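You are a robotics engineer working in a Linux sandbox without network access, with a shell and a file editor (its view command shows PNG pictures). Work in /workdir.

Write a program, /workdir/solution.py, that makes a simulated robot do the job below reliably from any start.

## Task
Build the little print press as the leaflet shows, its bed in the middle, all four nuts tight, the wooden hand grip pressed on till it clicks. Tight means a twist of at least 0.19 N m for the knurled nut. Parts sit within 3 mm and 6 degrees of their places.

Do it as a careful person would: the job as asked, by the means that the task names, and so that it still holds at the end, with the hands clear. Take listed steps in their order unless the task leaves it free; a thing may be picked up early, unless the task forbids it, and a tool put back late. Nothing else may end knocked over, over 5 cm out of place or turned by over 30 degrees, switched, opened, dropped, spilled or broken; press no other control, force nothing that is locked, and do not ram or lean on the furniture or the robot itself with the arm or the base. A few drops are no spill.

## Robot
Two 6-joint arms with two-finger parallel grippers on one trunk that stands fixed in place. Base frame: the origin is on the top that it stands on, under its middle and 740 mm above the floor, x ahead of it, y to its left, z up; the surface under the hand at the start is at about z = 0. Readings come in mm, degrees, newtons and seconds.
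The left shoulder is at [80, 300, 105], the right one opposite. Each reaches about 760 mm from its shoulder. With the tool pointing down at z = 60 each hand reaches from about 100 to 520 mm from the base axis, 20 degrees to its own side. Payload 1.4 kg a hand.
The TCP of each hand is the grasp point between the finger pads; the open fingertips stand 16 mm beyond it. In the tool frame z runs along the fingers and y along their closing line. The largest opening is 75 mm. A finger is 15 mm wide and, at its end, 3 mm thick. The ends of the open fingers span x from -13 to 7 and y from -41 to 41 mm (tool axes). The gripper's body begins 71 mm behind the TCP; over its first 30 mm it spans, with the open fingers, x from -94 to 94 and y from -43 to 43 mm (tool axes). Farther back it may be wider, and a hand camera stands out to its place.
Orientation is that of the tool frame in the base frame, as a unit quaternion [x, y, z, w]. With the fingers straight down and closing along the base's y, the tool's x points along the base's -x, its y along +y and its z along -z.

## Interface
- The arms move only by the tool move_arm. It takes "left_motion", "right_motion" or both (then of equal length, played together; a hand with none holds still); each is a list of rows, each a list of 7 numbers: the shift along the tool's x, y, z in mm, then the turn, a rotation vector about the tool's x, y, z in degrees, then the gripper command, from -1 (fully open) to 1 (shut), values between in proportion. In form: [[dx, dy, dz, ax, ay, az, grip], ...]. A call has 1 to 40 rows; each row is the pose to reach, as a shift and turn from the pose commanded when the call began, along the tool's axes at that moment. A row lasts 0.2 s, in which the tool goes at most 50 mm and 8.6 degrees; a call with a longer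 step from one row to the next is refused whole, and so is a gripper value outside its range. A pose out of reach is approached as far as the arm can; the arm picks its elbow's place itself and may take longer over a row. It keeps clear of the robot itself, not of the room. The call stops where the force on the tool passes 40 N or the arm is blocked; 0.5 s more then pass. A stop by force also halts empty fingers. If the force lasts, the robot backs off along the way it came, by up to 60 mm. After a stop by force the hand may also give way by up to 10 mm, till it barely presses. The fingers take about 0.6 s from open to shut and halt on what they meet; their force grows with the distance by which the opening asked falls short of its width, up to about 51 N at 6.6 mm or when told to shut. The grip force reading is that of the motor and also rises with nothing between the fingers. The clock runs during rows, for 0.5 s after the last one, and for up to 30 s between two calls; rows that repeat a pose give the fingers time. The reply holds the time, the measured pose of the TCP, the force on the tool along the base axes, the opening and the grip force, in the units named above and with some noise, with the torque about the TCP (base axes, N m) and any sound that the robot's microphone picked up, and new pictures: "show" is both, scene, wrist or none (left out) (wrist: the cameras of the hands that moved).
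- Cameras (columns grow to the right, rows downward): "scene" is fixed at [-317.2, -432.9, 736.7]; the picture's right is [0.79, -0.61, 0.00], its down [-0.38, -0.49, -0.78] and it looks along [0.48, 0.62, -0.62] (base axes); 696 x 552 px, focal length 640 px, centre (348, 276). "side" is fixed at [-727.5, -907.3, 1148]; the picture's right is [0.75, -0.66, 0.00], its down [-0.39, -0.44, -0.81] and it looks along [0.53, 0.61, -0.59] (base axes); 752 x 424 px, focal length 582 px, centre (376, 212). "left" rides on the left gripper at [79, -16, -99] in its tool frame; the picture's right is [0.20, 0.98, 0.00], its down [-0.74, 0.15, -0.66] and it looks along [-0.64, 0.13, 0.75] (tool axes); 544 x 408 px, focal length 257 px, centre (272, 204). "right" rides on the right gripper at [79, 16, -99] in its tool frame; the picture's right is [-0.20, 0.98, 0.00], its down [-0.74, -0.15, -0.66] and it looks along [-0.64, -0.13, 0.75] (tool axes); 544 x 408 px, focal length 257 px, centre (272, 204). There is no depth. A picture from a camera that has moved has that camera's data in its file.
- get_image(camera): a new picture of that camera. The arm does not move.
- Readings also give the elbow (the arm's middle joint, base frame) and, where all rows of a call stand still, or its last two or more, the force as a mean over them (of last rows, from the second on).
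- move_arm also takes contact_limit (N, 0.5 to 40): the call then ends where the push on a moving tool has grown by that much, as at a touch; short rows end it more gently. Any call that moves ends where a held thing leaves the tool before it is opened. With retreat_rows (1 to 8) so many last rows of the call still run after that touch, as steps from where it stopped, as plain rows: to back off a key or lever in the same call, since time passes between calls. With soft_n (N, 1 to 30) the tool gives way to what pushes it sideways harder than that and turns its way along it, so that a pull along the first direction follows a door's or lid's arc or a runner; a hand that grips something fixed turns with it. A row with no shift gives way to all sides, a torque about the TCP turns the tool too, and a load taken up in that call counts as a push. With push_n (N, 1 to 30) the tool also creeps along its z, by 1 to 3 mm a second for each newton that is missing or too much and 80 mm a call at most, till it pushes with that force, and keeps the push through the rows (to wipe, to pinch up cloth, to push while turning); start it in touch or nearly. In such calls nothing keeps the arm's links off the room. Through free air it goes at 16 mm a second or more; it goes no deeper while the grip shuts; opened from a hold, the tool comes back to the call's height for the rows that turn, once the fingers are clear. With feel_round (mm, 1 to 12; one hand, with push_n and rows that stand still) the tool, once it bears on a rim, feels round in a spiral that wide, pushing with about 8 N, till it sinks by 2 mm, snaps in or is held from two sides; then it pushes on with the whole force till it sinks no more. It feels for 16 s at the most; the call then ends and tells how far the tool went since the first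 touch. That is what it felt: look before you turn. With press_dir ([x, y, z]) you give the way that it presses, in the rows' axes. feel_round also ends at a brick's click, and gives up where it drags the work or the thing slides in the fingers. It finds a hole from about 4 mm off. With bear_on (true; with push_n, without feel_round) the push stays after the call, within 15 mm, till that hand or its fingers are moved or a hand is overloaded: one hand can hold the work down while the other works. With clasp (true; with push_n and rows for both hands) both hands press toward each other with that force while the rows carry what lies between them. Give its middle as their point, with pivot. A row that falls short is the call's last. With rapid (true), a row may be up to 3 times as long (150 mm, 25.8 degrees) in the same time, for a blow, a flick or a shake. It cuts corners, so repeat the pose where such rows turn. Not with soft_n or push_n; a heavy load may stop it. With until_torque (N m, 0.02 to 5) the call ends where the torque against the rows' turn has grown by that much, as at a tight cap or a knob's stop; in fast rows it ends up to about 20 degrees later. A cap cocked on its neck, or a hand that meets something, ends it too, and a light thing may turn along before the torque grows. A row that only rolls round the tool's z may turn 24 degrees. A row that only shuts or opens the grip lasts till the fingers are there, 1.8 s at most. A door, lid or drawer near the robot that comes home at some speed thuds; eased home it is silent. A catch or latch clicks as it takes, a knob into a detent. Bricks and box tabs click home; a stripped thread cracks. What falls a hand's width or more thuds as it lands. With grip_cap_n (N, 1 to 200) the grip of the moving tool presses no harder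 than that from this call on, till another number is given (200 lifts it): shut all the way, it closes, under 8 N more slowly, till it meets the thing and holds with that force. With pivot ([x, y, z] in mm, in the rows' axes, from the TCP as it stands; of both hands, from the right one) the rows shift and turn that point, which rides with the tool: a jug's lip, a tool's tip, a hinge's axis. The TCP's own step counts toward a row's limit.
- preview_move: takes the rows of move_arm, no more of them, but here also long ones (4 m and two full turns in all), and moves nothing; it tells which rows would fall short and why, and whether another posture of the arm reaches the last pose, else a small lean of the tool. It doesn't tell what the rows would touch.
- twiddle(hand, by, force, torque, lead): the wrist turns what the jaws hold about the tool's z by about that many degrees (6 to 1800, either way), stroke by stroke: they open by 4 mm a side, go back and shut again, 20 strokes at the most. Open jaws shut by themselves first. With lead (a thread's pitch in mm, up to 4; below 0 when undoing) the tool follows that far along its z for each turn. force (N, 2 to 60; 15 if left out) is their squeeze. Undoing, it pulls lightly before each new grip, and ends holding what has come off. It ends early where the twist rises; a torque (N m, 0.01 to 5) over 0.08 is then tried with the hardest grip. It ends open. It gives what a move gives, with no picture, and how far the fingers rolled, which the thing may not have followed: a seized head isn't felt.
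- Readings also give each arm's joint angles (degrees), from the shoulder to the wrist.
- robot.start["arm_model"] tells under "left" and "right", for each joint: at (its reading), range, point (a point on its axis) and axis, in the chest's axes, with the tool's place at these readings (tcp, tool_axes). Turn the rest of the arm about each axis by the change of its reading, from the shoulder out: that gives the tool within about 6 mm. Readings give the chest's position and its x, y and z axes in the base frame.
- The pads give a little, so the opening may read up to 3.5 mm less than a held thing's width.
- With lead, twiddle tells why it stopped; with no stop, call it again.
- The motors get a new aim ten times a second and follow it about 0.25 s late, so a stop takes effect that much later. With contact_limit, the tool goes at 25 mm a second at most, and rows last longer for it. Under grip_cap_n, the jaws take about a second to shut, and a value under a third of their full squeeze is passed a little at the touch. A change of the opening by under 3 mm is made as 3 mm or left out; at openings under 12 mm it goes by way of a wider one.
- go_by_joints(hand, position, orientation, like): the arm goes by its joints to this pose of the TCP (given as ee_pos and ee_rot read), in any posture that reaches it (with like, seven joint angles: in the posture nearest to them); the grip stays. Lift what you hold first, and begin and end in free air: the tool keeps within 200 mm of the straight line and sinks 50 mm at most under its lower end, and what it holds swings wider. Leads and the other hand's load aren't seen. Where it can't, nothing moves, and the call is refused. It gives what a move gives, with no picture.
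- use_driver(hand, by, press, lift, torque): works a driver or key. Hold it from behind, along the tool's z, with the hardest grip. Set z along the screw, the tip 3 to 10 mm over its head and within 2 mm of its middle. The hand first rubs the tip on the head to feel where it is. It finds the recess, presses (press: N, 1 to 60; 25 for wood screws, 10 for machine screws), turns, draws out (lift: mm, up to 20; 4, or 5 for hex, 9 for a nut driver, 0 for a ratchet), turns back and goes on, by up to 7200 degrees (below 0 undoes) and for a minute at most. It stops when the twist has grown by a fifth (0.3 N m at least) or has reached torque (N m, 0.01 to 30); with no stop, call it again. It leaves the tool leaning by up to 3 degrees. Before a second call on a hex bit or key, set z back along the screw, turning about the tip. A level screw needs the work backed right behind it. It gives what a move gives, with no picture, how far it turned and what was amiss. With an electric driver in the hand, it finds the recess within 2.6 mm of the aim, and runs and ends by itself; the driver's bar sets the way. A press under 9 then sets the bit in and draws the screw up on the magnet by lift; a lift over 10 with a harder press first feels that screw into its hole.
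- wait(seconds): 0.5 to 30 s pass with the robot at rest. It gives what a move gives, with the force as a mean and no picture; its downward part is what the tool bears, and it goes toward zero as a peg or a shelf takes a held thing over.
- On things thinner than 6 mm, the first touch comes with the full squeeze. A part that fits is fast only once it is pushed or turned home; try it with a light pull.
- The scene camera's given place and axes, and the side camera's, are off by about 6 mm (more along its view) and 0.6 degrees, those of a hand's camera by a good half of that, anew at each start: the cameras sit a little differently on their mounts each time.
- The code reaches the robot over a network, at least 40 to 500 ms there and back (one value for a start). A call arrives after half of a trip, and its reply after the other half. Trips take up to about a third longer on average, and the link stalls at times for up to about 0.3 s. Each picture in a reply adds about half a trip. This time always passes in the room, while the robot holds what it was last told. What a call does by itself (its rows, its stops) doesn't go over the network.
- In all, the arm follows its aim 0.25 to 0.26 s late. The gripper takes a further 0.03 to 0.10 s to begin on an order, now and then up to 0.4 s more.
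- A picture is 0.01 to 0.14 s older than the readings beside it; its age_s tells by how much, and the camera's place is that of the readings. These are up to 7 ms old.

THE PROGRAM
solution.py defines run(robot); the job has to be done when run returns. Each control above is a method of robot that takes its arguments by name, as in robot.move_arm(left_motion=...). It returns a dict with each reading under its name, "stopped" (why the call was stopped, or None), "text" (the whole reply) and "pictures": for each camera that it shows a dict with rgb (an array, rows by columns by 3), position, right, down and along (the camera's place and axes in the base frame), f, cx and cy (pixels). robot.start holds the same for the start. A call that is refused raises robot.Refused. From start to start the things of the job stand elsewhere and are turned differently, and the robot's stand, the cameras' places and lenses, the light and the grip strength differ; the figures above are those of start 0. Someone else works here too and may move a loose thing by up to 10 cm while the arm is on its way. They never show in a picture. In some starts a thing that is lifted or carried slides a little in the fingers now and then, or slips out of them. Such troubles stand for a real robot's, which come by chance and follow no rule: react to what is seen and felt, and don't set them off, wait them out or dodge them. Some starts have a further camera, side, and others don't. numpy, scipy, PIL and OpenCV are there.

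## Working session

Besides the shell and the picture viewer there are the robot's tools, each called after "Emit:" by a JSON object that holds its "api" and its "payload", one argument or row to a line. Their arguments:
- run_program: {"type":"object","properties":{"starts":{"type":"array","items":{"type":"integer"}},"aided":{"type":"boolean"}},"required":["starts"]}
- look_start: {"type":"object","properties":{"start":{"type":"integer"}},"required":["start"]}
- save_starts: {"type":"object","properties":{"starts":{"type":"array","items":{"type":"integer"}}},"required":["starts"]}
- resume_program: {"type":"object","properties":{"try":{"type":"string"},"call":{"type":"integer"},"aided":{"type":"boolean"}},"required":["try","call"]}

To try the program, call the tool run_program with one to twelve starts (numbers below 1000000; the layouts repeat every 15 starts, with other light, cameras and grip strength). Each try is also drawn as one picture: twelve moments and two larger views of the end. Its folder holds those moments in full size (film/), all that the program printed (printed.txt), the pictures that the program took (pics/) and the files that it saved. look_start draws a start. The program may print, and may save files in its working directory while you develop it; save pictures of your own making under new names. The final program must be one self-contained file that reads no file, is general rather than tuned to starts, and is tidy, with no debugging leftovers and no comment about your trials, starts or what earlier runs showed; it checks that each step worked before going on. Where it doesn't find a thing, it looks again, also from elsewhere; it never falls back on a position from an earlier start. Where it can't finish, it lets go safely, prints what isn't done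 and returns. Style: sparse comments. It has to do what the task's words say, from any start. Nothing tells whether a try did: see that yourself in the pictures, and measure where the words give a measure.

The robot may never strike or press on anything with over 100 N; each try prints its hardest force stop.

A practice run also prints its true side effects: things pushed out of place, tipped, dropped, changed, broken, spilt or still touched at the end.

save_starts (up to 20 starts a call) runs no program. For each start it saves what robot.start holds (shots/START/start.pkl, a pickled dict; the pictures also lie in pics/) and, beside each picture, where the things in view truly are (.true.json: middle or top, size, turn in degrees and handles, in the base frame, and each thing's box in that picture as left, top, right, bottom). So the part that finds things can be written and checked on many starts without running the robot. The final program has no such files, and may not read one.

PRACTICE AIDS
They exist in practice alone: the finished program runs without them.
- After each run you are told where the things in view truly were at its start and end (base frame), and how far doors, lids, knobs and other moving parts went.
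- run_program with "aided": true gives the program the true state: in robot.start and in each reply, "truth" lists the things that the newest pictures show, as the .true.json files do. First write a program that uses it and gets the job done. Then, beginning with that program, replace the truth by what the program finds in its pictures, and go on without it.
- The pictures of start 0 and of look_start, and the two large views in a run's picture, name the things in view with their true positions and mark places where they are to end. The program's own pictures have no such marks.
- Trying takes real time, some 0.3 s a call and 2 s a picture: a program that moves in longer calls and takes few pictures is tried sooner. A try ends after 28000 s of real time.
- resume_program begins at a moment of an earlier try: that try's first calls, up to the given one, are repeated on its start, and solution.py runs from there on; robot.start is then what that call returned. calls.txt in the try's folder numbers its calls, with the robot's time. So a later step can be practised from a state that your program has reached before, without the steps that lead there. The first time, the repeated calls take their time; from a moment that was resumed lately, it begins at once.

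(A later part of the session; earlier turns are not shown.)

```bash
cd /workdir && cat src/e_arm.py src/f_scene.py
```

```text
# ---------------------------------------------------------------- moving an arm

class Trouble(Exception):
    """A step did not work out."""


# What is unknown of an arm: joint offsets, give under weight, passing errors (degrees), the camera's seat.
ARM_DOUBT = np.r_[np.full(6, 2.2), 0.2, 0.25, 0.8, 0.8, np.full(6, 0.25), 2, 2, 4, np.radians([0.22, 0.22, 0.22])]
PASSING = slice(10, 16)


class Arm:
    """One arm. Poses are true ones unless called read: the errors between them are learnt from pictures."""

    def __init__(self, robot, side, errors):
        self.robot, self.side, self.errors = robot, side, errors
        self.sign = 1 if side == "left" else -1
        self.foot = np.add(robot.start["chest position"], (60, 300 * self.sign, 0))
        self.take(robot.start)
        self.sent, self.opening, self.load, self.last_seen = self.read, OPEN, None, self.read_q
        self.heard = ""
        self.seat = inv(self.read) @ View(robot.start["pictures"][side]).camera

    def take(self, reply):
        def reading(name):
            return reply[f"{self.side}_{name}"]
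        self.read = pose(Rotation.from_quat(reading("ee_rot")).as_matrix(), reading("ee_pos"))
        self.read_q, self.gap = joints(self.foot, self.read), reading("finger_gap")
        self.force, self.moment = np.array(reading("force")), np.array(reading("moment"))

    def error_terms(self, q):
        return np.c_[np.eye(6), np.eye(6)[:, 1:5] * gravity_load(frames(self.foot, q)), np.eye(6)]

    @property
    def q(self):
        return self.read_q + self.error_terms(self.read_q) @ self.errors[:16]

    @property
    def at(self):
        return frames(self.foot, self.q)[-1]

    @property
    def mount(self):
        return self.seat @ exp6(self.errors[16:])

    def leeway(self, tools):
        return leeway(self.foot, joints(self.foot, tools) - (self.q - self.read_q))

    def as_read(self, q):
        read = q
        for _ in range(2):
            read = q - self.error_terms(read) @ self.errors[:16]
        return frames(self.foot, read)[-1]

    def hand(self, gap=None):
        balls = hand_balls(self.sign, self.gap if gap is None else gap)
        return np.vstack([balls, placed(self.load.local, self.load.kind.hull)]) if self.load else balls

    def body(self, q, gap=None):
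        """The links and the hand as obstacles for the other arm."""
        chain, links = frames(self.foot, q), Shape()
        upper = placed(chain[1], np.array([(0, 0, 65, 42), (0, 0, 130, 38)]))
        for *centre, radius in np.vstack([upper, link_balls(chain)]):
            links.solid(centre, (radius,) * 3, 2)
        return [(links, np.eye(4)), (hand_shape(self.sign, self.gap if gap is None else gap), chain[-1])]

    def play(self, reads, mm=45.0, degrees=8.0, free=True, **options):
        """Go through these read poses. Tells whether the arm got to the end without a stop."""
        path = []
        for read in reads:
            path += between(path[-1] if path else self.sent, read, mm, degrees)
        while path:
            chunk, path = path[:40], path[40:]
            moves = [log6(inv(self.sent) @ read) for read in chunk]
            rows = [np.r_[x[:3], np.degrees(x[3:]), 1 - 2 * self.opening / OPEN].tolist() for x in moves]
            try:
                reply = self.robot.move_arm(**{f"{self.side}_motion": rows}, **options)
            except self.robot.Refused as refusal:
                raise Trouble(f"a move was refused: {refusal}") from None
            self.take(reply)
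            self.heard += " ".join(line for line in reply["text"].splitlines() if line.startswith("heard"))
            if reply["stopped"] or "out of reach" in reply["text"]:
                note("  stop", self.side, reply["stopped"], self.force, [t for t in reply["text"].split("\n") if "reach" in t])  #D
                self.sent = self.read
                return False
            self.sent = chunk[-1]
        if free:
            # Part of what the arm fell short by will last: allow for it in the next move.
            short = log6(inv(self.sent) @ self.read)
            self.sent = self.sent @ exp6(short * np.repeat((np.clip(np.linalg.norm(short[:3]) / 3, 0.45, 0.9), 0.45), 3))
        return True

    def line(self, tool, mm=12.0, degrees=4.0, **options):
        steps = between(self.at, tool, 25, 10)
        return self.play([self.as_read(joints(self.foot, step)) for step in steps], mm, degrees, **options)

    def follow(self, stops, pace=1.0):
        """Go through these joint angles, easing in and out of each."""
        reads = []
        for a, b in zip(stops, stops[1:]):
            if np.any(a != b):
                mm, degrees = apart(frames(self.foot, a)[-1], frames(self.foot, b)[-1])
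                n = int(max(mm / 27, degrees / 5.5, np.abs(b - a).max() / 6) / pace) + 2
                reads += [self.as_read(a + (b - a) * (3 - 2 * t) * t * t) for t in np.arange(1, n + 1) / n]
        return self.play(reads)

    def settle(self, tool, tolerance, way=UP, points=((0, 0, 16),), tries=5):
        """Nudge the arm till these points of the tool lie true, above all across the given way."""
        for _ in range(tries + 1):
            off = carry(self.at, points) - carry(tool, points)
            miss = np.linalg.norm(off - 0.6 * np.outer(off @ way, way), axis=1).max()
            if miss < tolerance or _ == tries:
                return miss
            self.line(tool)

    def fingers(self, opening, **options):
        self.opening = opening
        self.play([self.sent] * 2, free=False, **options)

    def holds(self, kind):
        return -5 < self.gap - kind.width < 4

    def check_hold(self):
        if self.load and not (self.holds(self.load.kind) if self.load.sure else self.gap > 3):
            raise Trouble(f"the {self.load.kind.name} has slipped")

    def rest(self):
        self.take(self.robot.wait(seconds=0.5))

    def picture(self):
        self.rest()
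        view = View(self.robot.get_image(camera=self.side)["pictures"][self.side])
        view.camera = self.at @ self.mount
        return view

    def mask(self, view):
        """Rule out the hand's own parts in its picture."""
        fingers = [[(x, side * (self.gap / 2 + y), z) for z, front, rear, thick in pair for x in (front, rear) for y in (0, thick + 1)]
                   for side in (1, -1) for pair in zip(FINGER, FINGER[1:])]
        view.cover(view.free, fingers + [list(itertools.product((10, -93), (-52, 52), (-60.5, -90)))], self.at, 3)


# ---------------------------------------------------------------- knowing where things are

class Thing:
    """A thing on the table (no parent), on the base or in a hand; local is its pose there."""

    def __init__(self, kind, local, parent=None):
        self.kind, self.local, self.parent = kind, local, parent
        self.sure, self.done, self.seat = True, False, None
        self.eye, self.nearest, self.evidence = None, np.inf, 0.0

    @property
    def at(self):
        return self.parent.at @ self.local if self.parent else self.local


def leaflet_pose(x, y, yaw):
    return flat(x, y, 0, yaw) @ turn(1, 30)


class Leaflet:
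    """Finds the standing leaflet by letting every picture vote for its outline."""

    def __init__(self):
        places = itertools.product(range(390, 620, 10), range(-330, 331, 15), range(-24, 25, 4))
        self.poses = np.array([leaflet_pose(*place) for place in places], np.float32)
        self.votes = np.zeros(len(self.poses))
        rim = [((0, y, z), (0, 0, way)) for y in np.linspace(-190, 190, 9) for z, way in ((0, 1), (301, -1))]
        rim += [((0, side * 210, z), (0, -side, 0)) for z in np.linspace(25, 270, 6) for side in (1, -1)]
        self.points = np.float32([[np.add(p, np.multiply(way, side * d)) for p, way in rim for d in (7, 16)] for side in (1, -1)])

    def vote(self, view, free):
        seen = np.float32(inv(view.camera)) @ self.poses
        paint = np.where(free, view.paint("paper"), np.nan).astype(np.float32)
        inside, outside = (cv2.remap(paint, np.float32(view.project(p @ seen[:, :3, :3].transpose(0, 2, 1) + seen[:, None, :3, 3])),
                                     None, cv2.INTER_NEAREST, borderValue=np.nan) for p in self.points)
        self.votes += np.nansum(inside - outside, 1)

    def obstacles(self):
        return [(LEAFLET, self.poses[self.votes.argmax()].astype(float))] if self.votes.max() > 12 else []


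class Scene:
    """The things found so far, and one Kalman filter for the errors of both arms and the base's pose."""

    def __init__(self, robot):
        self.robot = robot
        self.state = np.zeros(2 * len(ARM_DOUBT) + 6)
        self.doubt = np.diag(np.r_[ARM_DOUBT, ARM_DOUBT, np.zeros(6)] ** 2)
        self.slots = {side: np.arange(len(ARM_DOUBT)) + i * len(ARM_DOUBT) for i, side in enumerate(("left", "right"))}
        self.arms = [Arm(robot, side, self.state[slot[0]:slot[-1] + 1]) for side, slot in self.slots.items()]
        self.things, self.base, self.leaflet = [], None, Leaflet()
        self.trunk, self.stands = (trunk_shape([arm.foot for arm in self.arms]), np.eye(4)), {}
        self.fallen, self.hints = set(), []

    def other(self, arm):
        return self.arms[arm is self.arms[0]]

    def of(self, kind):
        return [thing for thing in self.things if thing.kind.family is kind]

    def missing(self):
        return [kind for kind in (BASE,) + PARTS if sum(t.sure and t.evidence > 0.8 for t in self.of(kind)) < kind.count]

    def room(self, arm, skip=(), parked=False, other_q=None):
        other = self.other(arm)
        if other_q is None:
            other_q = park_joints(other) if parked else other.q
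        obstacles = [(thing.kind.shape, thing.at) for thing in self.things if thing not in skip and thing is not arm.load]
        obstacles += [(kind.stand, at) for kind, at in self.stands.items()] + [self.trunk]
        obstacles += self.leaflet.obstacles() + other.body(other_q)
        # Beyond the things the table may end at a wall.
        return Room(arm, obstacles, max([415] + [thing.at[1, 3] + 125 for thing in self.things if thing.parent is None]))

    def hide(self, view, arms):
        """Rule out the trunk and these arms in a picture, but for a hand that holds something."""
        for shape, at in [self.trunk] + [part for arm in arms for part in arm.body(arm.q)[:1 if arm.load else 2]]:
            view.cover(view.free, shape.cages(), at, 2)

    def glance(self, picture):
        """Use a fixed camera's picture to find the leaflet, and for hints where to look."""
        view = View(picture)
        self.hide(view, self.arms)
        self.leaflet.vote(view, view.free > 0)
        self.search(None, view)

    def calibrate(self, arm):
        """Find the camera's true seat from the outline of the open fingers."""
        fingers, view = Thing(FINGERS, np.eye(4), arm), arm.picture()
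        note_view(view, arm)  #D
        return self.measure(arm, view, fingers, spread(0.12, 0.1), 0.62)

    def look(self, arm):
        view = arm.picture()
        keep = np.exp(-np.linalg.norm(arm.read_q - arm.last_seen) / 30 - 0.01)
        passing = self.slots[arm.side][PASSING]
        self.state[passing] *= keep
        self.doubt[passing] *= keep
        self.doubt[:, passing] *= keep
        self.doubt[passing, passing] += (1 - keep ** 2) * ARM_DOUBT[PASSING] ** 2
        arm.last_seen = arm.read_q
        view.camera = arm.at @ arm.mount
        arm.mask(view)
        self.hide(view, [self.other(arm)])
        note_view(view, arm)  #D
        return view

    def slopes(self, arm, view, thing, at):
        """How the filter's state moves a thing in the picture, in the thing's own axes."""
        slopes, slot = np.zeros((6, len(self.state))), self.slots[arm.side]
        from_camera = -adjoint(inv(at) @ view.camera)
        slopes[:, slot[16:]] = from_camera
        if thing is None or thing.parent is not arm:
            tool_slopes = jacobian(frames(arm.foot, arm.q)) @ arm.error_terms(arm.read_q)
            slopes[:, slot[:16]] = from_camera @ adjoint(inv(arm.mount)) @ tool_slopes
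        giver = self.other(arm)
        if thing and thing.parent is giver:
            tool_slopes = jacobian(frames(giver.foot, giver.q)) @ giver.error_terms(giver.read_q)
            slopes[:, self.slots[giver.side][:16]] = adjoint(inv(thing.local)) @ tool_slopes
        if thing and self.base and self.base in (thing, thing.parent):
            slopes[:, -6:] = adjoint(inv(at) @ self.base.at)
        return slopes

    def occluders(self, view, thing, at):
        """What may hide a thing that is at this pose; what rests on it goes along with it."""
        back = inv(view.camera)
        near = [(t.kind.shape, at @ t.local if thing and t.parent is thing else t.at) for t in self.things if t is not thing and t.sure]
        near += [(kind.stand, place) for kind, place in self.stands.items() if kind is WHEEL]
        near += [arm.body(arm.q)[1] for arm in self.arms if arm.load and apart(arm.at @ arm.mount, view.camera)[0] > 40]
        return [(shape, back @ place) for shape, place in near if np.linalg.norm((place - at)[:3, 3]) < 230]

    def learn(self, arm, view, thing, fit, own):
        """Share out what a fit tells between the filter and the thing, whose own doubt is given."""
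        ray, size = inv(fit.seen)[:3, 3], thing.kind.size
        far = np.linalg.norm(ray)
        slopes = self.slopes(arm, view, thing, thing.at)
        noise = np.linalg.inv(fit.info + np.linalg.inv(spread(300, 300))) + spread(far / 1300, far / size / 8)
        noise[:3, :3] += np.outer(ray, ray) * (0.25 * far / view.f / size + 0.008 * thing.kind.rolls) ** 2
        surprise = log6(inv(thing.at) @ view.camera @ fit.seen)
        weights = np.linalg.inv(slopes @ self.doubt @ slopes.T + own + noise)
        strain = surprise @ weights @ surprise
        note("   learn", thing.kind.name, "d", surprise[:3], np.degrees(surprise[3:]), "strain %.1f" % strain)  #D
        if strain > 60:
            return False
        gain = self.doubt @ slopes.T @ weights
        self.state += gain @ surprise
        self.doubt -= gain @ slopes @ self.doubt
        self.doubt = (self.doubt + self.doubt.T) / 2
        thing.local = thing.local @ exp6(own @ weights @ surprise)
        if self.base:
            self.base.local = self.base.local @ exp6(self.state[-6:])
            self.state[-6:] = 0
        view.camera = arm.at @ arm.mount
        return True

    def floor(self, at):
        """The height of what a thing would lie on there."""
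        below = [(kind.stand, place) for kind, place in self.stands.items()] + [(BASE.shape, t.at) for t in self.of(BASE) if t.sure]
        tops = [shape.centres[0, 2] + shape.halves[0, 2] for shape, place in below
                if np.all(np.abs((inv(place) @ at)[:2, 3] - shape.centres[0, :2]) < shape.halves[0, :2])]
        return max(tops, default=0.0)

    def places(self, kind, at, eye):
        """Poses on the line of sight from eye at which a thing would be borne, each with how unlikely it is."""
        def on(level):
            return shift(*(at[:3, 3] - eye) * (level - at[2, 3]) / (at[2, 3] - eye[2])) @ at

        lying = on(kind.rise if kind is BASE else self.floor(at) + kind.rise)
        if kind.home not in self.stands:
            return [(on(z), 0.0) for z in kind.perches] + [(lying, 0.07 * bool(kind.perches))]
        perched = on(kind.perches[-1])
        x, y = (inv(self.stands[kind.home]) @ perched)[:2, 3]
        off = np.hypot(x / 2, np.abs(np.subtract(kind.slots, y)).min())
        if off > 25 or abs(perched[2, 3] - lying[2, 3]) < 1:
            return [(lying, 0.0)]
        return [(perched, 0.1 * ramp(off, 5, 14)), (lying, 0.08 * ramp(-off, -12, -4))]

    def measure(self, arm, view, thing, own, least=0.55):
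        """Fit a thing where it is expected. Tells whether it was there."""
        kind, loose = thing.kind, thing.parent is None and thing is not self.base
        if thing is self.base:
            self.doubt[-6:, -6:] += own
            own = np.zeros((6, 6))
        places = [(thing.at, 0.0)]
        if loose:
            places = self.places(kind, thing.at, thing.at[:3, 3] + UP if thing.eye is None else thing.eye)
            if kind in (BRASS, WHEEL):
                places += [(at @ turn(2, 180), odds + 0.03) for at, odds in places[:1]]
        fits = []
        for at, odds in places:
            slopes = self.slopes(arm, view, thing, at)
            doubt = slopes @ self.doubt @ slopes.T + own + spread(0.4, 0.4)
            fits.append(Fit(view, kind.shape, inv(view.camera) @ at, doubt, self.occluders(view, thing, at), odds))
        fit = max(fits, key=Fit.merit)
        note_fit("measure", kind, fit)  #D
        if fit.quality < least or (loose and fit.colour < 0.15):
            return False
        before, thing.local = thing.local, view.camera @ fit.guess if loose else thing.local
        if not self.learn(arm, view, thing, fit, own):
            thing.local = before
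            return False
        if thing.parent is None:
            self.sighted(view, thing, fit)
        return True

    def sighted(self, view, thing, fit):
        kind, thing.eye = thing.kind, view.camera[:3, 3]
        thing.evidence += fit.quality * min(1, fit.share + 0.2)
        if kind.stand and abs(thing.at[2, 3] - kind.perches[0]) < 3 and apart(self.stands.get(kind, thing.at), thing.at)[0] < 45:
            self.stands[kind] = flat(*thing.at[:2, 3], 0, heading(thing.at))
            if kind is BRASS and not self.of(STEEL):
                # The steel roller is hard to tell from the wood that it mirrors: check the next cradle for it.
                self.things.append(Thing(STEEL, thing.at @ shift(y=STEEL.slots[0])))
                self.things[-1].sure = False

    def forget(self, thing):
        self.things.remove(thing)
        if thing.evidence <= 1:
            self.stands.pop(thing.kind, None)
        else:
            self.hints += [(thing.kind.family, carry(shift(*thing.at[:2, 3]) @ turn(2, a), (70, 0, 8))) for a in range(0, 360, 60)]

    def in_view(self, view, thing):
        seen = inv(view.camera) @ thing.at
        if not 0 < seen[2, 3] < np.linalg.norm(seen[:3, 3]) < 250 + 2 * thing.kind.size:
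            return False
        share = Outline(view, thing.kind.shape, seen, self.occluders(view, thing, thing.at)).share
        return share > (0.5 if self.base in (thing, thing.parent or thing) else 0.72)

    def scan(self, arm, view, things):
        """Check these loose things if the picture shows them, then search it for what is missing."""
        for thing in sorted(things, key=lambda t: -t.kind.size):
            if (thing.parent is None or not thing.sure) and self.in_view(view, thing):
                own = spread(3, 3) if thing.parent else lying_doubt(thing.kind, 3, 3)
                missed, thing.sure = not thing.sure, self.measure(arm, view, thing, own)
                if not thing.sure and (missed or 0 < thing.evidence < 0.8) and thing is not self.base:
                    self.forget(thing)
        self.search(arm, view)

    def search(self, arm, view):
        """Look for missing things on each patch of their paint that nothing explains yet."""
        for colours in ALIKE:
            missing = self.missing()
            kinds = [kind for family in (BASE,) + PARTS for kind in [family] + family.tumbles * (family in self.fallen)
                     if kind.shape.colour in colours and (family in missing or len(colours) > 1)]
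            if any(kind.family in missing for kind in kinds):
                for pixels in self.patches(view, colours):
                    self.identify(arm, view, pixels, kinds)

    def patches(self, view, colours):
        mask = np.uint8(np.max([view.paint(colour) for colour in colours], 0) > 0.45) * view.free
        for shape, at in [(t.kind.shape, t.at) for t in self.things if t.sure] + self.leaflet.obstacles():
            view.cover(mask, shape.cages(), at)
        mask = cv2.morphologyEx(mask, cv2.MORPH_OPEN, np.ones((2, 2)))
        count, labels, stats, _ = cv2.connectedComponentsWithStats(cv2.morphologyEx(mask, cv2.MORPH_CLOSE, np.ones((3, 3))))
        areas = stats[1:, cv2.CC_STAT_AREA]
        return [np.argwhere(labels == i + 1)[:, ::-1] for i in np.argsort(-areas)[:14] if areas[i] > 30]

    def identify(self, arm, view, pixels, kinds):
        """Let these kinds compete for a patch; where none wins or it is too far off, keep it as a hint."""
        spot, options = view.on_level(pixels.mean(0), 12), []
        far = np.linalg.norm(spot - view.camera[:3, 3])
        for kind in kinds:
            level = min(self.places(kind, shift(*spot), view.camera[:3, 3]), key=lambda place: place[1])[0][2, 3]
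            area = cv2.contourArea(cv2.convexHull(np.float32(view.project(carry(inv(view.camera) @ flat(*spot[:2], level, 45), kind.core)))))
            if not (within_reach(self.arms, spot) and 0.22 * area < len(pixels) < (8 if kind is GUIDE else 3) * area):
                continue
            self.hints.append((kind.family, spot))
            if arm and far < 290 + 2 * kind.size:
                options += [(score, kind, at) for score, at in proposals(view, kind, pixels, level)]
        options.sort(key=lambda option: -option[0])
        fits = [(self.fit_anew(arm, view, kind, at), kind) for score, kind, at in options[:5] if score > max(0.2, 0.6 * options[0][0])]
        fits = [(fit, kind) for fit, kind in fits if fit.colour > 0.25 and fit.share > (0.45 if kind is BASE else 0.6)]
        if fits:
            fit, kind = max(fits, key=lambda option: option[0].merit() + 0.2 * option[0].covers(pixels) - 0.02 * (option[1].count == 0))
            if fit.quality > 0.64 + max(0, 0.8 - fit.share) * (kind is not BASE) and kind.family in self.missing():
                self.adopt(arm, view, kind, fit)

    def fit_anew(self, arm, view, kind, at):
        slopes, ray = self.slopes(arm, view, None, at), (inv(at) @ view.camera)[:3, 3]
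        doubt, errors = spread(1.5 + kind.size / 35, (1, 1, 5)), slopes @ self.doubt @ slopes.T
        doubt[3:, 3:] += errors[3:, 3:]
        doubt[:3, :3] += np.outer(ray, ray) * ((errors[2, 2] + 16 * bool(kind.perches)) / ray[2] ** 2 + 0.01 ** 2)
        fit = Fit(view, kind.shape, inv(view.camera) @ at, doubt, self.occluders(view, self.base if kind is BASE else None, at))
        note_fit("anew", kind, fit)  #D
        return fit

    def adopt(self, arm, view, kind, fit):
        """Take a new find for a thing that had gone astray, or else for one not seen before."""
        seen = view.camera @ fit.seen
        at, _ = min(self.places(kind, seen, view.camera[:3, 3]), key=lambda place: apart(place[0], seen)[0] + 100 * place[1])
        thing = Thing(kind, flat(*at[:3, 3], heading(at)))
        clash = [t for t in self.things if t.kind.shape.distance(carry(inv(t.at) @ thing.at, kind.core)).min() < -4]
        if any(t.sure and not (kind is BASE and t.parent) for t in clash):
            return
        own, old = lying_doubt(kind, 30, 20) + spread((0, 0, 4 * (kind is GUIDE)), 0), self.base
        if kind is BASE:
            self.base = thing
            self.doubt[-6:], self.doubt[:, -6:] = 0, 0
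            self.doubt[-6:, -6:], own = own, np.zeros((6, 6))
        if not self.learn(arm, view, thing, fit, own):
            self.base = old
        elif kind is BASE and old:
            self.base, old.sure = old, True
            old.local = min((thing.local @ m for m, _ in BASE.turns), key=lambda m: apart(m, old.local)[1])
            self.doubt[-6:], self.doubt[:, -6:] = 0, 0
            self.doubt[-6:, -6:] = lying_doubt(BASE, 3, 2)
            self.sighted(view, old, fit)
        else:
            for ghost in clash:
                if not ghost.sure and ghost is not self.base:
                    self.forget(ghost)
            kin = self.of(kind.family)
            if len(kin) == kind.family.count:
                self.forget(min((t for t in kin if not t.sure or t.evidence <= 0.8), key=lambda t: (t.sure, apart(t.at, thing.at)[0])))
            self.things.append(thing)
            self.sighted(view, thing, fit)
            thing.nearest = np.linalg.norm(fit.seen[:3, 3])
            note("found", kind.name, thing.at[:3, 3], heading(thing.at), "tumbled" * (kind.count == 0))  #D


def within_reach(arms, points):
    reach = np.min([np.linalg.norm((points - arm.foot)[..., :2], axis=-1) for arm in arms], 0)
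    return (reach > 55) & (reach < 640) & (points[..., 0] > -100)


def lying_doubt(kind, mm, degrees):
    return spread((mm, mm, 0.7 if kind.perches else 0.2), (0.2, 0.2, degrees))


def held_doubt(thing, mm):
    """A held thing can slide and turn between the pads, but hardly out of their plane."""
    pads = adjoint(inv(thing.local) @ shift(z=8))
    return pads @ spread((mm, 0.25, mm), (0.5, 1.3 * mm, 0.5)) @ pads.T


def park_joints(arm):
    return np.array([8.0 * arm.sign, -25, 12, 78, 0, 0])
```

```bash
cd /workdir && cat src/g_plan.py
```

```text
# ---------------------------------------------------------------- choosing grips and views

STANDOFF, LIFT, PLAY, CLAMP = 70.0, 36.0, 7.0, 58.0


def way_in(kind, seat):
    """The direction (base axes) from which a part comes to its seat, and from how far."""
    if kind is WHEEL:
        return seat[:3, 0], kind.entry + 22
    return UP, POST_TOP + 17 - seat[2, 3] - kind.shape.bounds()[0][2]


class Reach:
    """The ways in which an arm can hold a part at one place; moves are the steps to and from it."""

    def __init__(self, arm, kind, at, room, moves, opening, grips, turns, margin):
        self.arm, self.kind, self.at, self.room, self.opening = arm, kind, at, room, opening
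        self.turns, self.margin, self.hand = turns, 0.3 if grips else margin, hand_balls(arm.sign, opening)
        tools = at @ np.array([m for m, _ in turns]) @ np.array(grips or [grip for _, grip in kind.grips])[:, None]
        self.paths = np.stack([before @ tools @ after for before, after in moves], 2)
        spare = arm.leeway(self.paths).min(2)
        self.costs = np.where(spare > 2.3 * self.margin, np.maximum(0, 12 - spare) / 5 + [cost for _, cost in turns], np.inf)
        self.bounds, self.checked = self.costs.min(1), {}

    def cost(self, g, t):
        if (g, t) not in self.checked:
            least = np.inf if np.isfinite(self.costs[g, t]) else 0
            for q in joints(self.arm.foot, self.paths[g, t]):
                if least > self.margin:
                    least = min(least, self.room.clearance(q, self.hand))
            self.checked[g, t] = self.costs[g, t] + max(0, 6 - least) / 2.5 if least > self.margin else np.inf
        return self.checked[g, t]

    def possible(self):
        return any(np.isfinite(self.best(g)[0]) for g in np.flatnonzero(np.isfinite(self.bounds)))

    def best(self, g):
        """The cost of grip g here, and the part's turn that goes with it."""
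        best = np.inf, None
        for t in np.argsort(self.costs[g]):
            if self.costs[g, t] < best[0] and self.cost(g, t) < best[0]:
                best = self.cost(g, t), self.turns[t][0]
        self.bounds[g] = best[0]
        return best


def on_table(arm, kind, at, room, grips=None, pinch=0):
    """In a pinch the hand may lean, so that the part tilts as it is gripped (1), or come less open (2)."""
    same, turns = np.eye(4), kind.turns
    if pinch == 1 and not kind.rolls:
        turns = [(m @ turn(0, lean), cost + abs(lean) / 5) for m, cost in turns for lean in (0, 10, -10, 20, -20)]
    moves = [(same, shift(z=-d)) for d in (0, 18, 42, STANDOFF)] + [(shift(z=d), same) for d in (LIFT / 2, LIFT)]
    opening = min(OPEN, kind.width + 2 * (PLAY, PLAY + 2, PLAY / 2)[pinch])
    reach = Reach(arm, kind, at, room, moves, opening, grips, turns, 0.6 if pinch else 1.3)
    reach.pinch, reach.seat = pinch, None
    return reach


def on_press(arm, kind, base, seat, room, grips=None, pinch=0):
    way, rise = way_in(kind, seat)
    moves = [(shift(*(base.at[:3, :3] @ way * d)), np.eye(4)) for d in np.linspace(0, rise, int(rise / 22) + 2)]
    reach = Reach(arm, kind, base.at @ seat, room, moves, kind.width + 7, grips, kind.turns, 0.6 if pinch else 1.3)
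    reach.seat = seat
    return reach


Move = collections.namedtuple("Move", "cost grip source take goal put")


def best_move(pairs, limit=np.inf):
    """The cheapest way from a source to a goal, among these pairs of reaches."""
    best = None
    options = [(kind_cost + a.bounds[g] + b.bounds[g], i, g) for i, (a, b) in enumerate(pairs)
               for g, (kind_cost, _) in enumerate(a.kind.grips)]
    for bound, i, g in sorted(options):
        if bound >= limit:
            break
        (source, goal), (cost, grip) = pairs[i], pairs[i][0].kind.grips[g]
        put_cost, put = goal.best(g)
        if cost + put_cost + source.bounds[g] < limit:
            take_cost, take = source.best(g)
            if cost + put_cost + take_cost < limit:
                limit = cost + put_cost + take_cost
                best = Move(limit, grip, source, take, goal, put)
    return best


def free_places(scene, thing):
    """Poses on bare table, the roomiest ones near the middle first."""
    kind, room = thing.kind, scene.room(scene.arms[0], [thing], parked=True)
    middle = np.array([260, np.clip((scene.base.at[1, 3] + thing.at[1, 3]) / 4, -120, 120)])
    spots = sorted(itertools.product(range(100, 460, 30), range(-420, 421, 30)), key=lambda p: np.linalg.norm(p - middle))
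    for x, y in spots:
        for yaw in (0,) if kind is NUT else RNG.permutation(np.arange(0, 360, 30))[:5]:
            at = flat(x, y, kind.rise, yaw)
            if room.gap_to(placed(at, kind.hull[::3])) > 18 and room.gap_to(np.array([(x, y, 10, 20.0)])) > 10:
                yield at


def plan(scene, things, seats, pinch):
    """The next move for one of these things: to a seat if possible, else to a place that leads on to one."""
    kind = things[0].kind
    goals = {arm: [on_press(arm, kind, scene.base, seat, scene.room(arm, things, parked=True), pinch=pinch) for seat in seats]
             for arm in scene.arms}
    rooms = {(arm, thing): scene.room(arm, [thing], parked=True) for arm in scene.arms for thing in things}
    sources = {key: on_table(key[0], kind, key[1].at, room, pinch=pinch) for key, room in rooms.items()}
    for (arm, thing), source in sources.items():
        source.thing = thing
    best = best_move([(source, goal) for source in sources.values() for goal in goals[source.arm]])
    limit = best.cost - 3 if best else np.inf
    givers = {key for key, source in sources.items() if source.possible()}
    takers = {arm: [goal for goal in goals[arm] if goal.possible()] for arm in scene.arms}
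    for thing in things:
        arms = [arm for arm in scene.arms if (arm, thing) in givers]
        for count, at in enumerate(free_places(scene, thing) if arms and any(takers.values()) else ()):
            if limit < 1.5 or count > (30 if best else 120):
                break
            there = [on_table(arm, kind, at, rooms[arm, thing]) for arm in scene.arms if arm in arms or takers[arm]]
            onward = best_move([(reach, goal) for reach in there for goal in takers[reach.arm]], limit)
            first = onward and best_move([(sources[r.arm, thing], r) for r in there if r.arm in arms], limit - onward.cost)
            if first:
                best, limit = first, first.cost + onward.cost - 0.3
    return best


Handover = collections.namedtuple("Handover", "cost move tool grip")


def plan_handover(scene, thing, pinch):
    """How one hand can take a fallen part and hold it out, so that the other gets it the right way up."""
    kind, family, options = thing.kind, thing.kind.family, []
    tools = np.tile(np.eye(4), (20000, 1, 1))
    tools[:, :3, :3] = Rotation.from_quat(RNG.normal(size=(len(tools), 4))).as_matrix()
    tools[:, :3, 3] = RNG.uniform((140, -170, 70), (420, 170, 210), (len(tools), 3))
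    odds = tools[:, 2, 3] / 80 + 2 * (np.linalg.norm(tools[:, :2, 3] - scene.base.at[:2, 3], axis=1) < 140)
    grips = [(cost + odd, m, grip) for cost, grip in family.grips[:60] for m, odd in family.turns]
    grips = [grips[i] for i in RNG.permutation(len(grips))[:110]]
    for giver in scene.arms:
        taker, source = scene.other(giver), on_table(giver, kind, thing.at, scene.room(giver, [thing], parked=True), pinch=pinch)
        source.thing = thing
        spare = np.minimum(giver.leeway(tools), giver.leeway(tools @ shift(z=-45)))
        poses, spare, own_odds = tools[spare > 8], spare[spare > 8], odds[spare > 8]
        hands = [(hand_shape(giver.sign, kind.width + a), hand_balls(taker.sign, family.width + b)) for a, b in ((0, 2 * PLAY), (12, 0))]
        takes = [(cost + source.best(g)[0], g) for g, (cost, _) in enumerate(kind.grips) if np.isfinite(source.bounds[g])]
        for take_cost, g in [take for take in sorted(takes) if np.isfinite(take[0])][:14]:
            move = Move(take_cost, kind.grips[g][1], source, source.best(g)[1], None, None)
            for cost, m, grip in grips:
                link = inv(move.grip) @ kind.frame @ m @ grip
                steps = [(hands[0], link), (hands[1], link), (hands[0], link @ shift(z=-20)), (hands[1], shift(z=20) @ link)]
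                gap = min((shape.distance(carry(at, balls[:, :3])) - balls[:, 3]).min() for (shape, balls), at in steps)
                if gap > 3:
                    both = np.min([spare] + [taker.leeway(poses @ link @ shift(z=-d)) for d in (0, STANDOFF)], 0)
                    costs = np.where(both > 8, take_cost + cost + own_odds + np.maximum(0, 20 - both) / 5 + max(0, 9 - gap) / 2, np.inf)
                    options += [(costs[i], move, poses[i], link, m) for i in np.argsort(costs)[:4] if np.isfinite(costs[i])]
    for cost, move, tool, link, m in sorted(options, key=lambda option: option[0])[:300]:
        giver = move.source.arm
        taker, q = scene.other(giver), joints(giver.foot, tool)
        room, hand = scene.room(taker, [thing], other_q=q), taker.hand(OPEN)
        load = np.vstack([giver.hand(kind.width), placed(inv(move.grip), kind.hull)])
        if scene.room(giver, [thing], parked=True).clearance(q, load) > 14 \
                and room.clearance(joints(taker.foot, tool @ link @ shift(z=-STANDOFF)), hand) > 10 \
                and room.clearance(joints(taker.foot, tool @ link), taker.hand(family.width)) > 2.5:
            return Handover(cost, move, tool, (m, inv(kind.frame @ m) @ move.grip @ link))
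    return None


def axle_sides(scene):
    """The seats of the brass roller that leave its long axle where the hand grip can best be put on."""
    costs, real = [], scene.things
    for brass, wheel in zip(BRASS.seats, WHEEL.seats):
        scene.things = [thing for thing in real if thing.kind.family not in (BRASS, YOKE, NUT, WHEEL)]
        for kind, seat in [(BRASS, brass)] + [(kind, seat) for kind in (YOKE, NUT) for seat in kind.seats]:
            scene.things.append(Thing(kind, seat, scene.base))
        reaches = [on_press(arm, WHEEL, scene.base, wheel, scene.room(arm, parked=True), pinch=1) for arm in scene.arms]
        cost = min(reach.best(g)[0] + WHEEL.grips[g][0] for reach in reaches for g in range(len(WHEEL.grips)))
        scene.things.append(Thing(WHEEL, wheel, scene.base))
        costs.append(min(cost, 50) + min([option[0] for option in clamps(scene, wheel)] + [50]))
    scene.things = real
    note("axle sides", costs)  #D
    return [seat for seat, cost in zip(BRASS.seats, costs) if cost < min(costs) + 2]


def longest_stroke(scene, nut):
    """An arm and its tool poses, from the nut's centre, for the longest clockwise turn of a nut on its post."""
    options, centre = [], shift(*nut.at[:3, 3])
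    for arm in scene.arms:
        room, hand = scene.room(arm, [nut], parked=True), hand_balls(arm.sign, NUT.width + 14)
        bearing = np.degrees(np.arctan2(*(centre[:3, 3] - arm.foot)[1::-1]))
        for cost, grip in NUT.grips:
            tools = np.array([turn(2, bearing + yaw) @ grip for yaw in range(110, -111, -10)])
            spare = np.minimum(*(arm.leeway(centre @ shift(z=z) @ tools) for z in (-8, 10)))
            good = [s > 4 and room.clearance(joints(arm.foot, centre @ shift(z=-5) @ tool), hand) > 1.5 for s, tool in zip(spare, tools)]
            runs, count = ndimage.label(good)
            for run in range(1, count + 1):
                steps = np.flatnonzero(runs == run)
                extra = max(0, len(steps) - 17) // 2
                steps = steps[extra:len(steps) - extra]
                options.append((len(steps) - 1.5 * cost + (apart(arm.at, centre)[0] < 100), arm, tools[steps]))
    _, arm, tools = max(options, key=lambda option: option[0], default=(0, None, ()))
    if len(tools) < 3:
        raise Trouble("no way to turn the nut")
    return arm, tools


def clamps(scene, seat):
    """Arms and tool poses, from the wheel's seat, that have the yoke and the wheel between the fingers."""
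    options, frame = [], scene.base.at @ seat
    for arm in scene.arms:
        room, hand = scene.room(arm, parked=True), hand_balls(arm.sign, CLAMP)
        for side, pitch, lean, depth in itertools.product((1, -1), range(-15, 61, 15), (0, 8, 16), (6, 10, 14, 17)):
            attitude = turn(1, lean) @ pointing(90 * side, pitch)
            tip = carry(pointing(90 * side, pitch), (-1, 0, -depth)) + (13, 0, 0)
            tool = shift(*(tip - carry(attitude, (1, 20 * np.sign(attitude[0, 1]), 16)))) @ attitude
            path = [frame @ tool @ shift(z=-d) for d in (0, 15, 40)]
            if arm.leeway(np.array(path)).min() > 4:
                spare = min(room.clearance(q, hand) for q in joints(arm.foot, np.array(path)))
                if spare > 1:
                    options.append((depth / 4 + lean / 8 + max(0, 3 - spare) + abs(pitch - 10) / 40, arm, tool))
    return sorted(options, key=lambda option: option[0])


class Survey:
    """Chooses postures that show the parts of the table that have not been seen lately."""

    def __init__(self, scene):
        self.scene = scene
        cells = np.array([(x, y, 8.0) for x in range(-90, 700, 25) for y in range(-900, 901, 25)])
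        self.cells = cells[within_reach(scene.arms, cells) & (scene.trunk[0].distance(cells) > 12)]
        self.wanted, self.postures, self.clear = np.ones(len(self.cells)), {}, {}
        for arm in scene.arms:
            qs = RNG.uniform((-105, -45, -25, 40, -60, -108), (105, 25, 65, 82, 60, 108), (3500, 6))
            tools = np.array([frames(arm.foot, q)[-1] for q in qs])
            keep = (tools[:, 2, 3] > 150) & (tools[:, 2, 3] < 280) & (tools[:, 2, 2] < -0.65) & (arm.leeway(tools) > 5)
            self.postures[arm] = qs[keep], tools[keep] @ arm.mount
            view = View(scene.robot.start["pictures"][arm.side])
            view.camera = arm.at @ arm.mount
            arm.mask(view)
            self.clear[arm] = view, cv2.erode(view.free, np.ones((55, 55)), borderValue=0)

    def shown(self, arm, cameras):
        """For each camera pose, which cells lie near enough, well clear of the fingers and not behind the robot."""
        view, clear = self.clear[arm]
        eyes = np.float32(cameras[:, None, :3, 3])
        points = (np.float32(self.cells) - eyes) @ np.float32(cameras[:, :3, :3])
        return (lookup(clear, view.project(points), cv2.INTER_NEAREST) > 0) & ((points ** 2).sum(2) < 325 ** 2)

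    def next_view(self):
        scene = self.scene

        def around(point, radius):
            return np.exp(-(np.linalg.norm(self.cells - point, axis=1) / radius) ** 2)

        missing = scene.missing()
        weights = around(np.median([t.at[:3, 3] for t in scene.things if t.sure] or [(280, 0, 0)], 0), 430)
        weights += 15 * np.max([around(spot, 35) for kind, spot in scene.hints if kind in missing] + [0 * weights], 0)
        for thing in scene.things:
            if not thing.sure or thing.evidence <= 0.8:
                weights += 15 * around(thing.at[:3, 3], 35) + 2 * around(thing.at[:3, 3], 110) * (not thing.sure)
        for shape, at in scene.leaflet.obstacles():
            weights *= shape.distance(carry(inv(at), self.cells)) > 0
        options = []
        for arm in scene.arms:
            qs, cameras = self.postures[arm]
            scores = self.shown(arm, cameras) @ (weights * self.wanted) * RNG.uniform(0.9, 1, len(qs))
            scores /= 1 + np.abs(qs - arm.q).max(1) / 400
            options += [(scores[i], arm, qs[i]) for i in np.argsort(-scores)[:150]]
        rooms = {arm: scene.room(arm, parked=True) for arm in scene.arms}
        for _, arm, q in sorted(options, key=lambda option: -option[0]):
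            if rooms[arm].clearance(q, arm.hand(OPEN)) > 18:
                return arm, q
        return None

    def mark(self, arm, view):
        shown = self.shown(arm, view.camera[None])[0]
        clear = view.shows(carry(inv(view.camera), self.cells))
        self.wanted[shown] *= np.where(clear[shown], 0.12, 0.4)

    def start_over(self):
        self.wanted[:], self.scene.hints = 1, []
```

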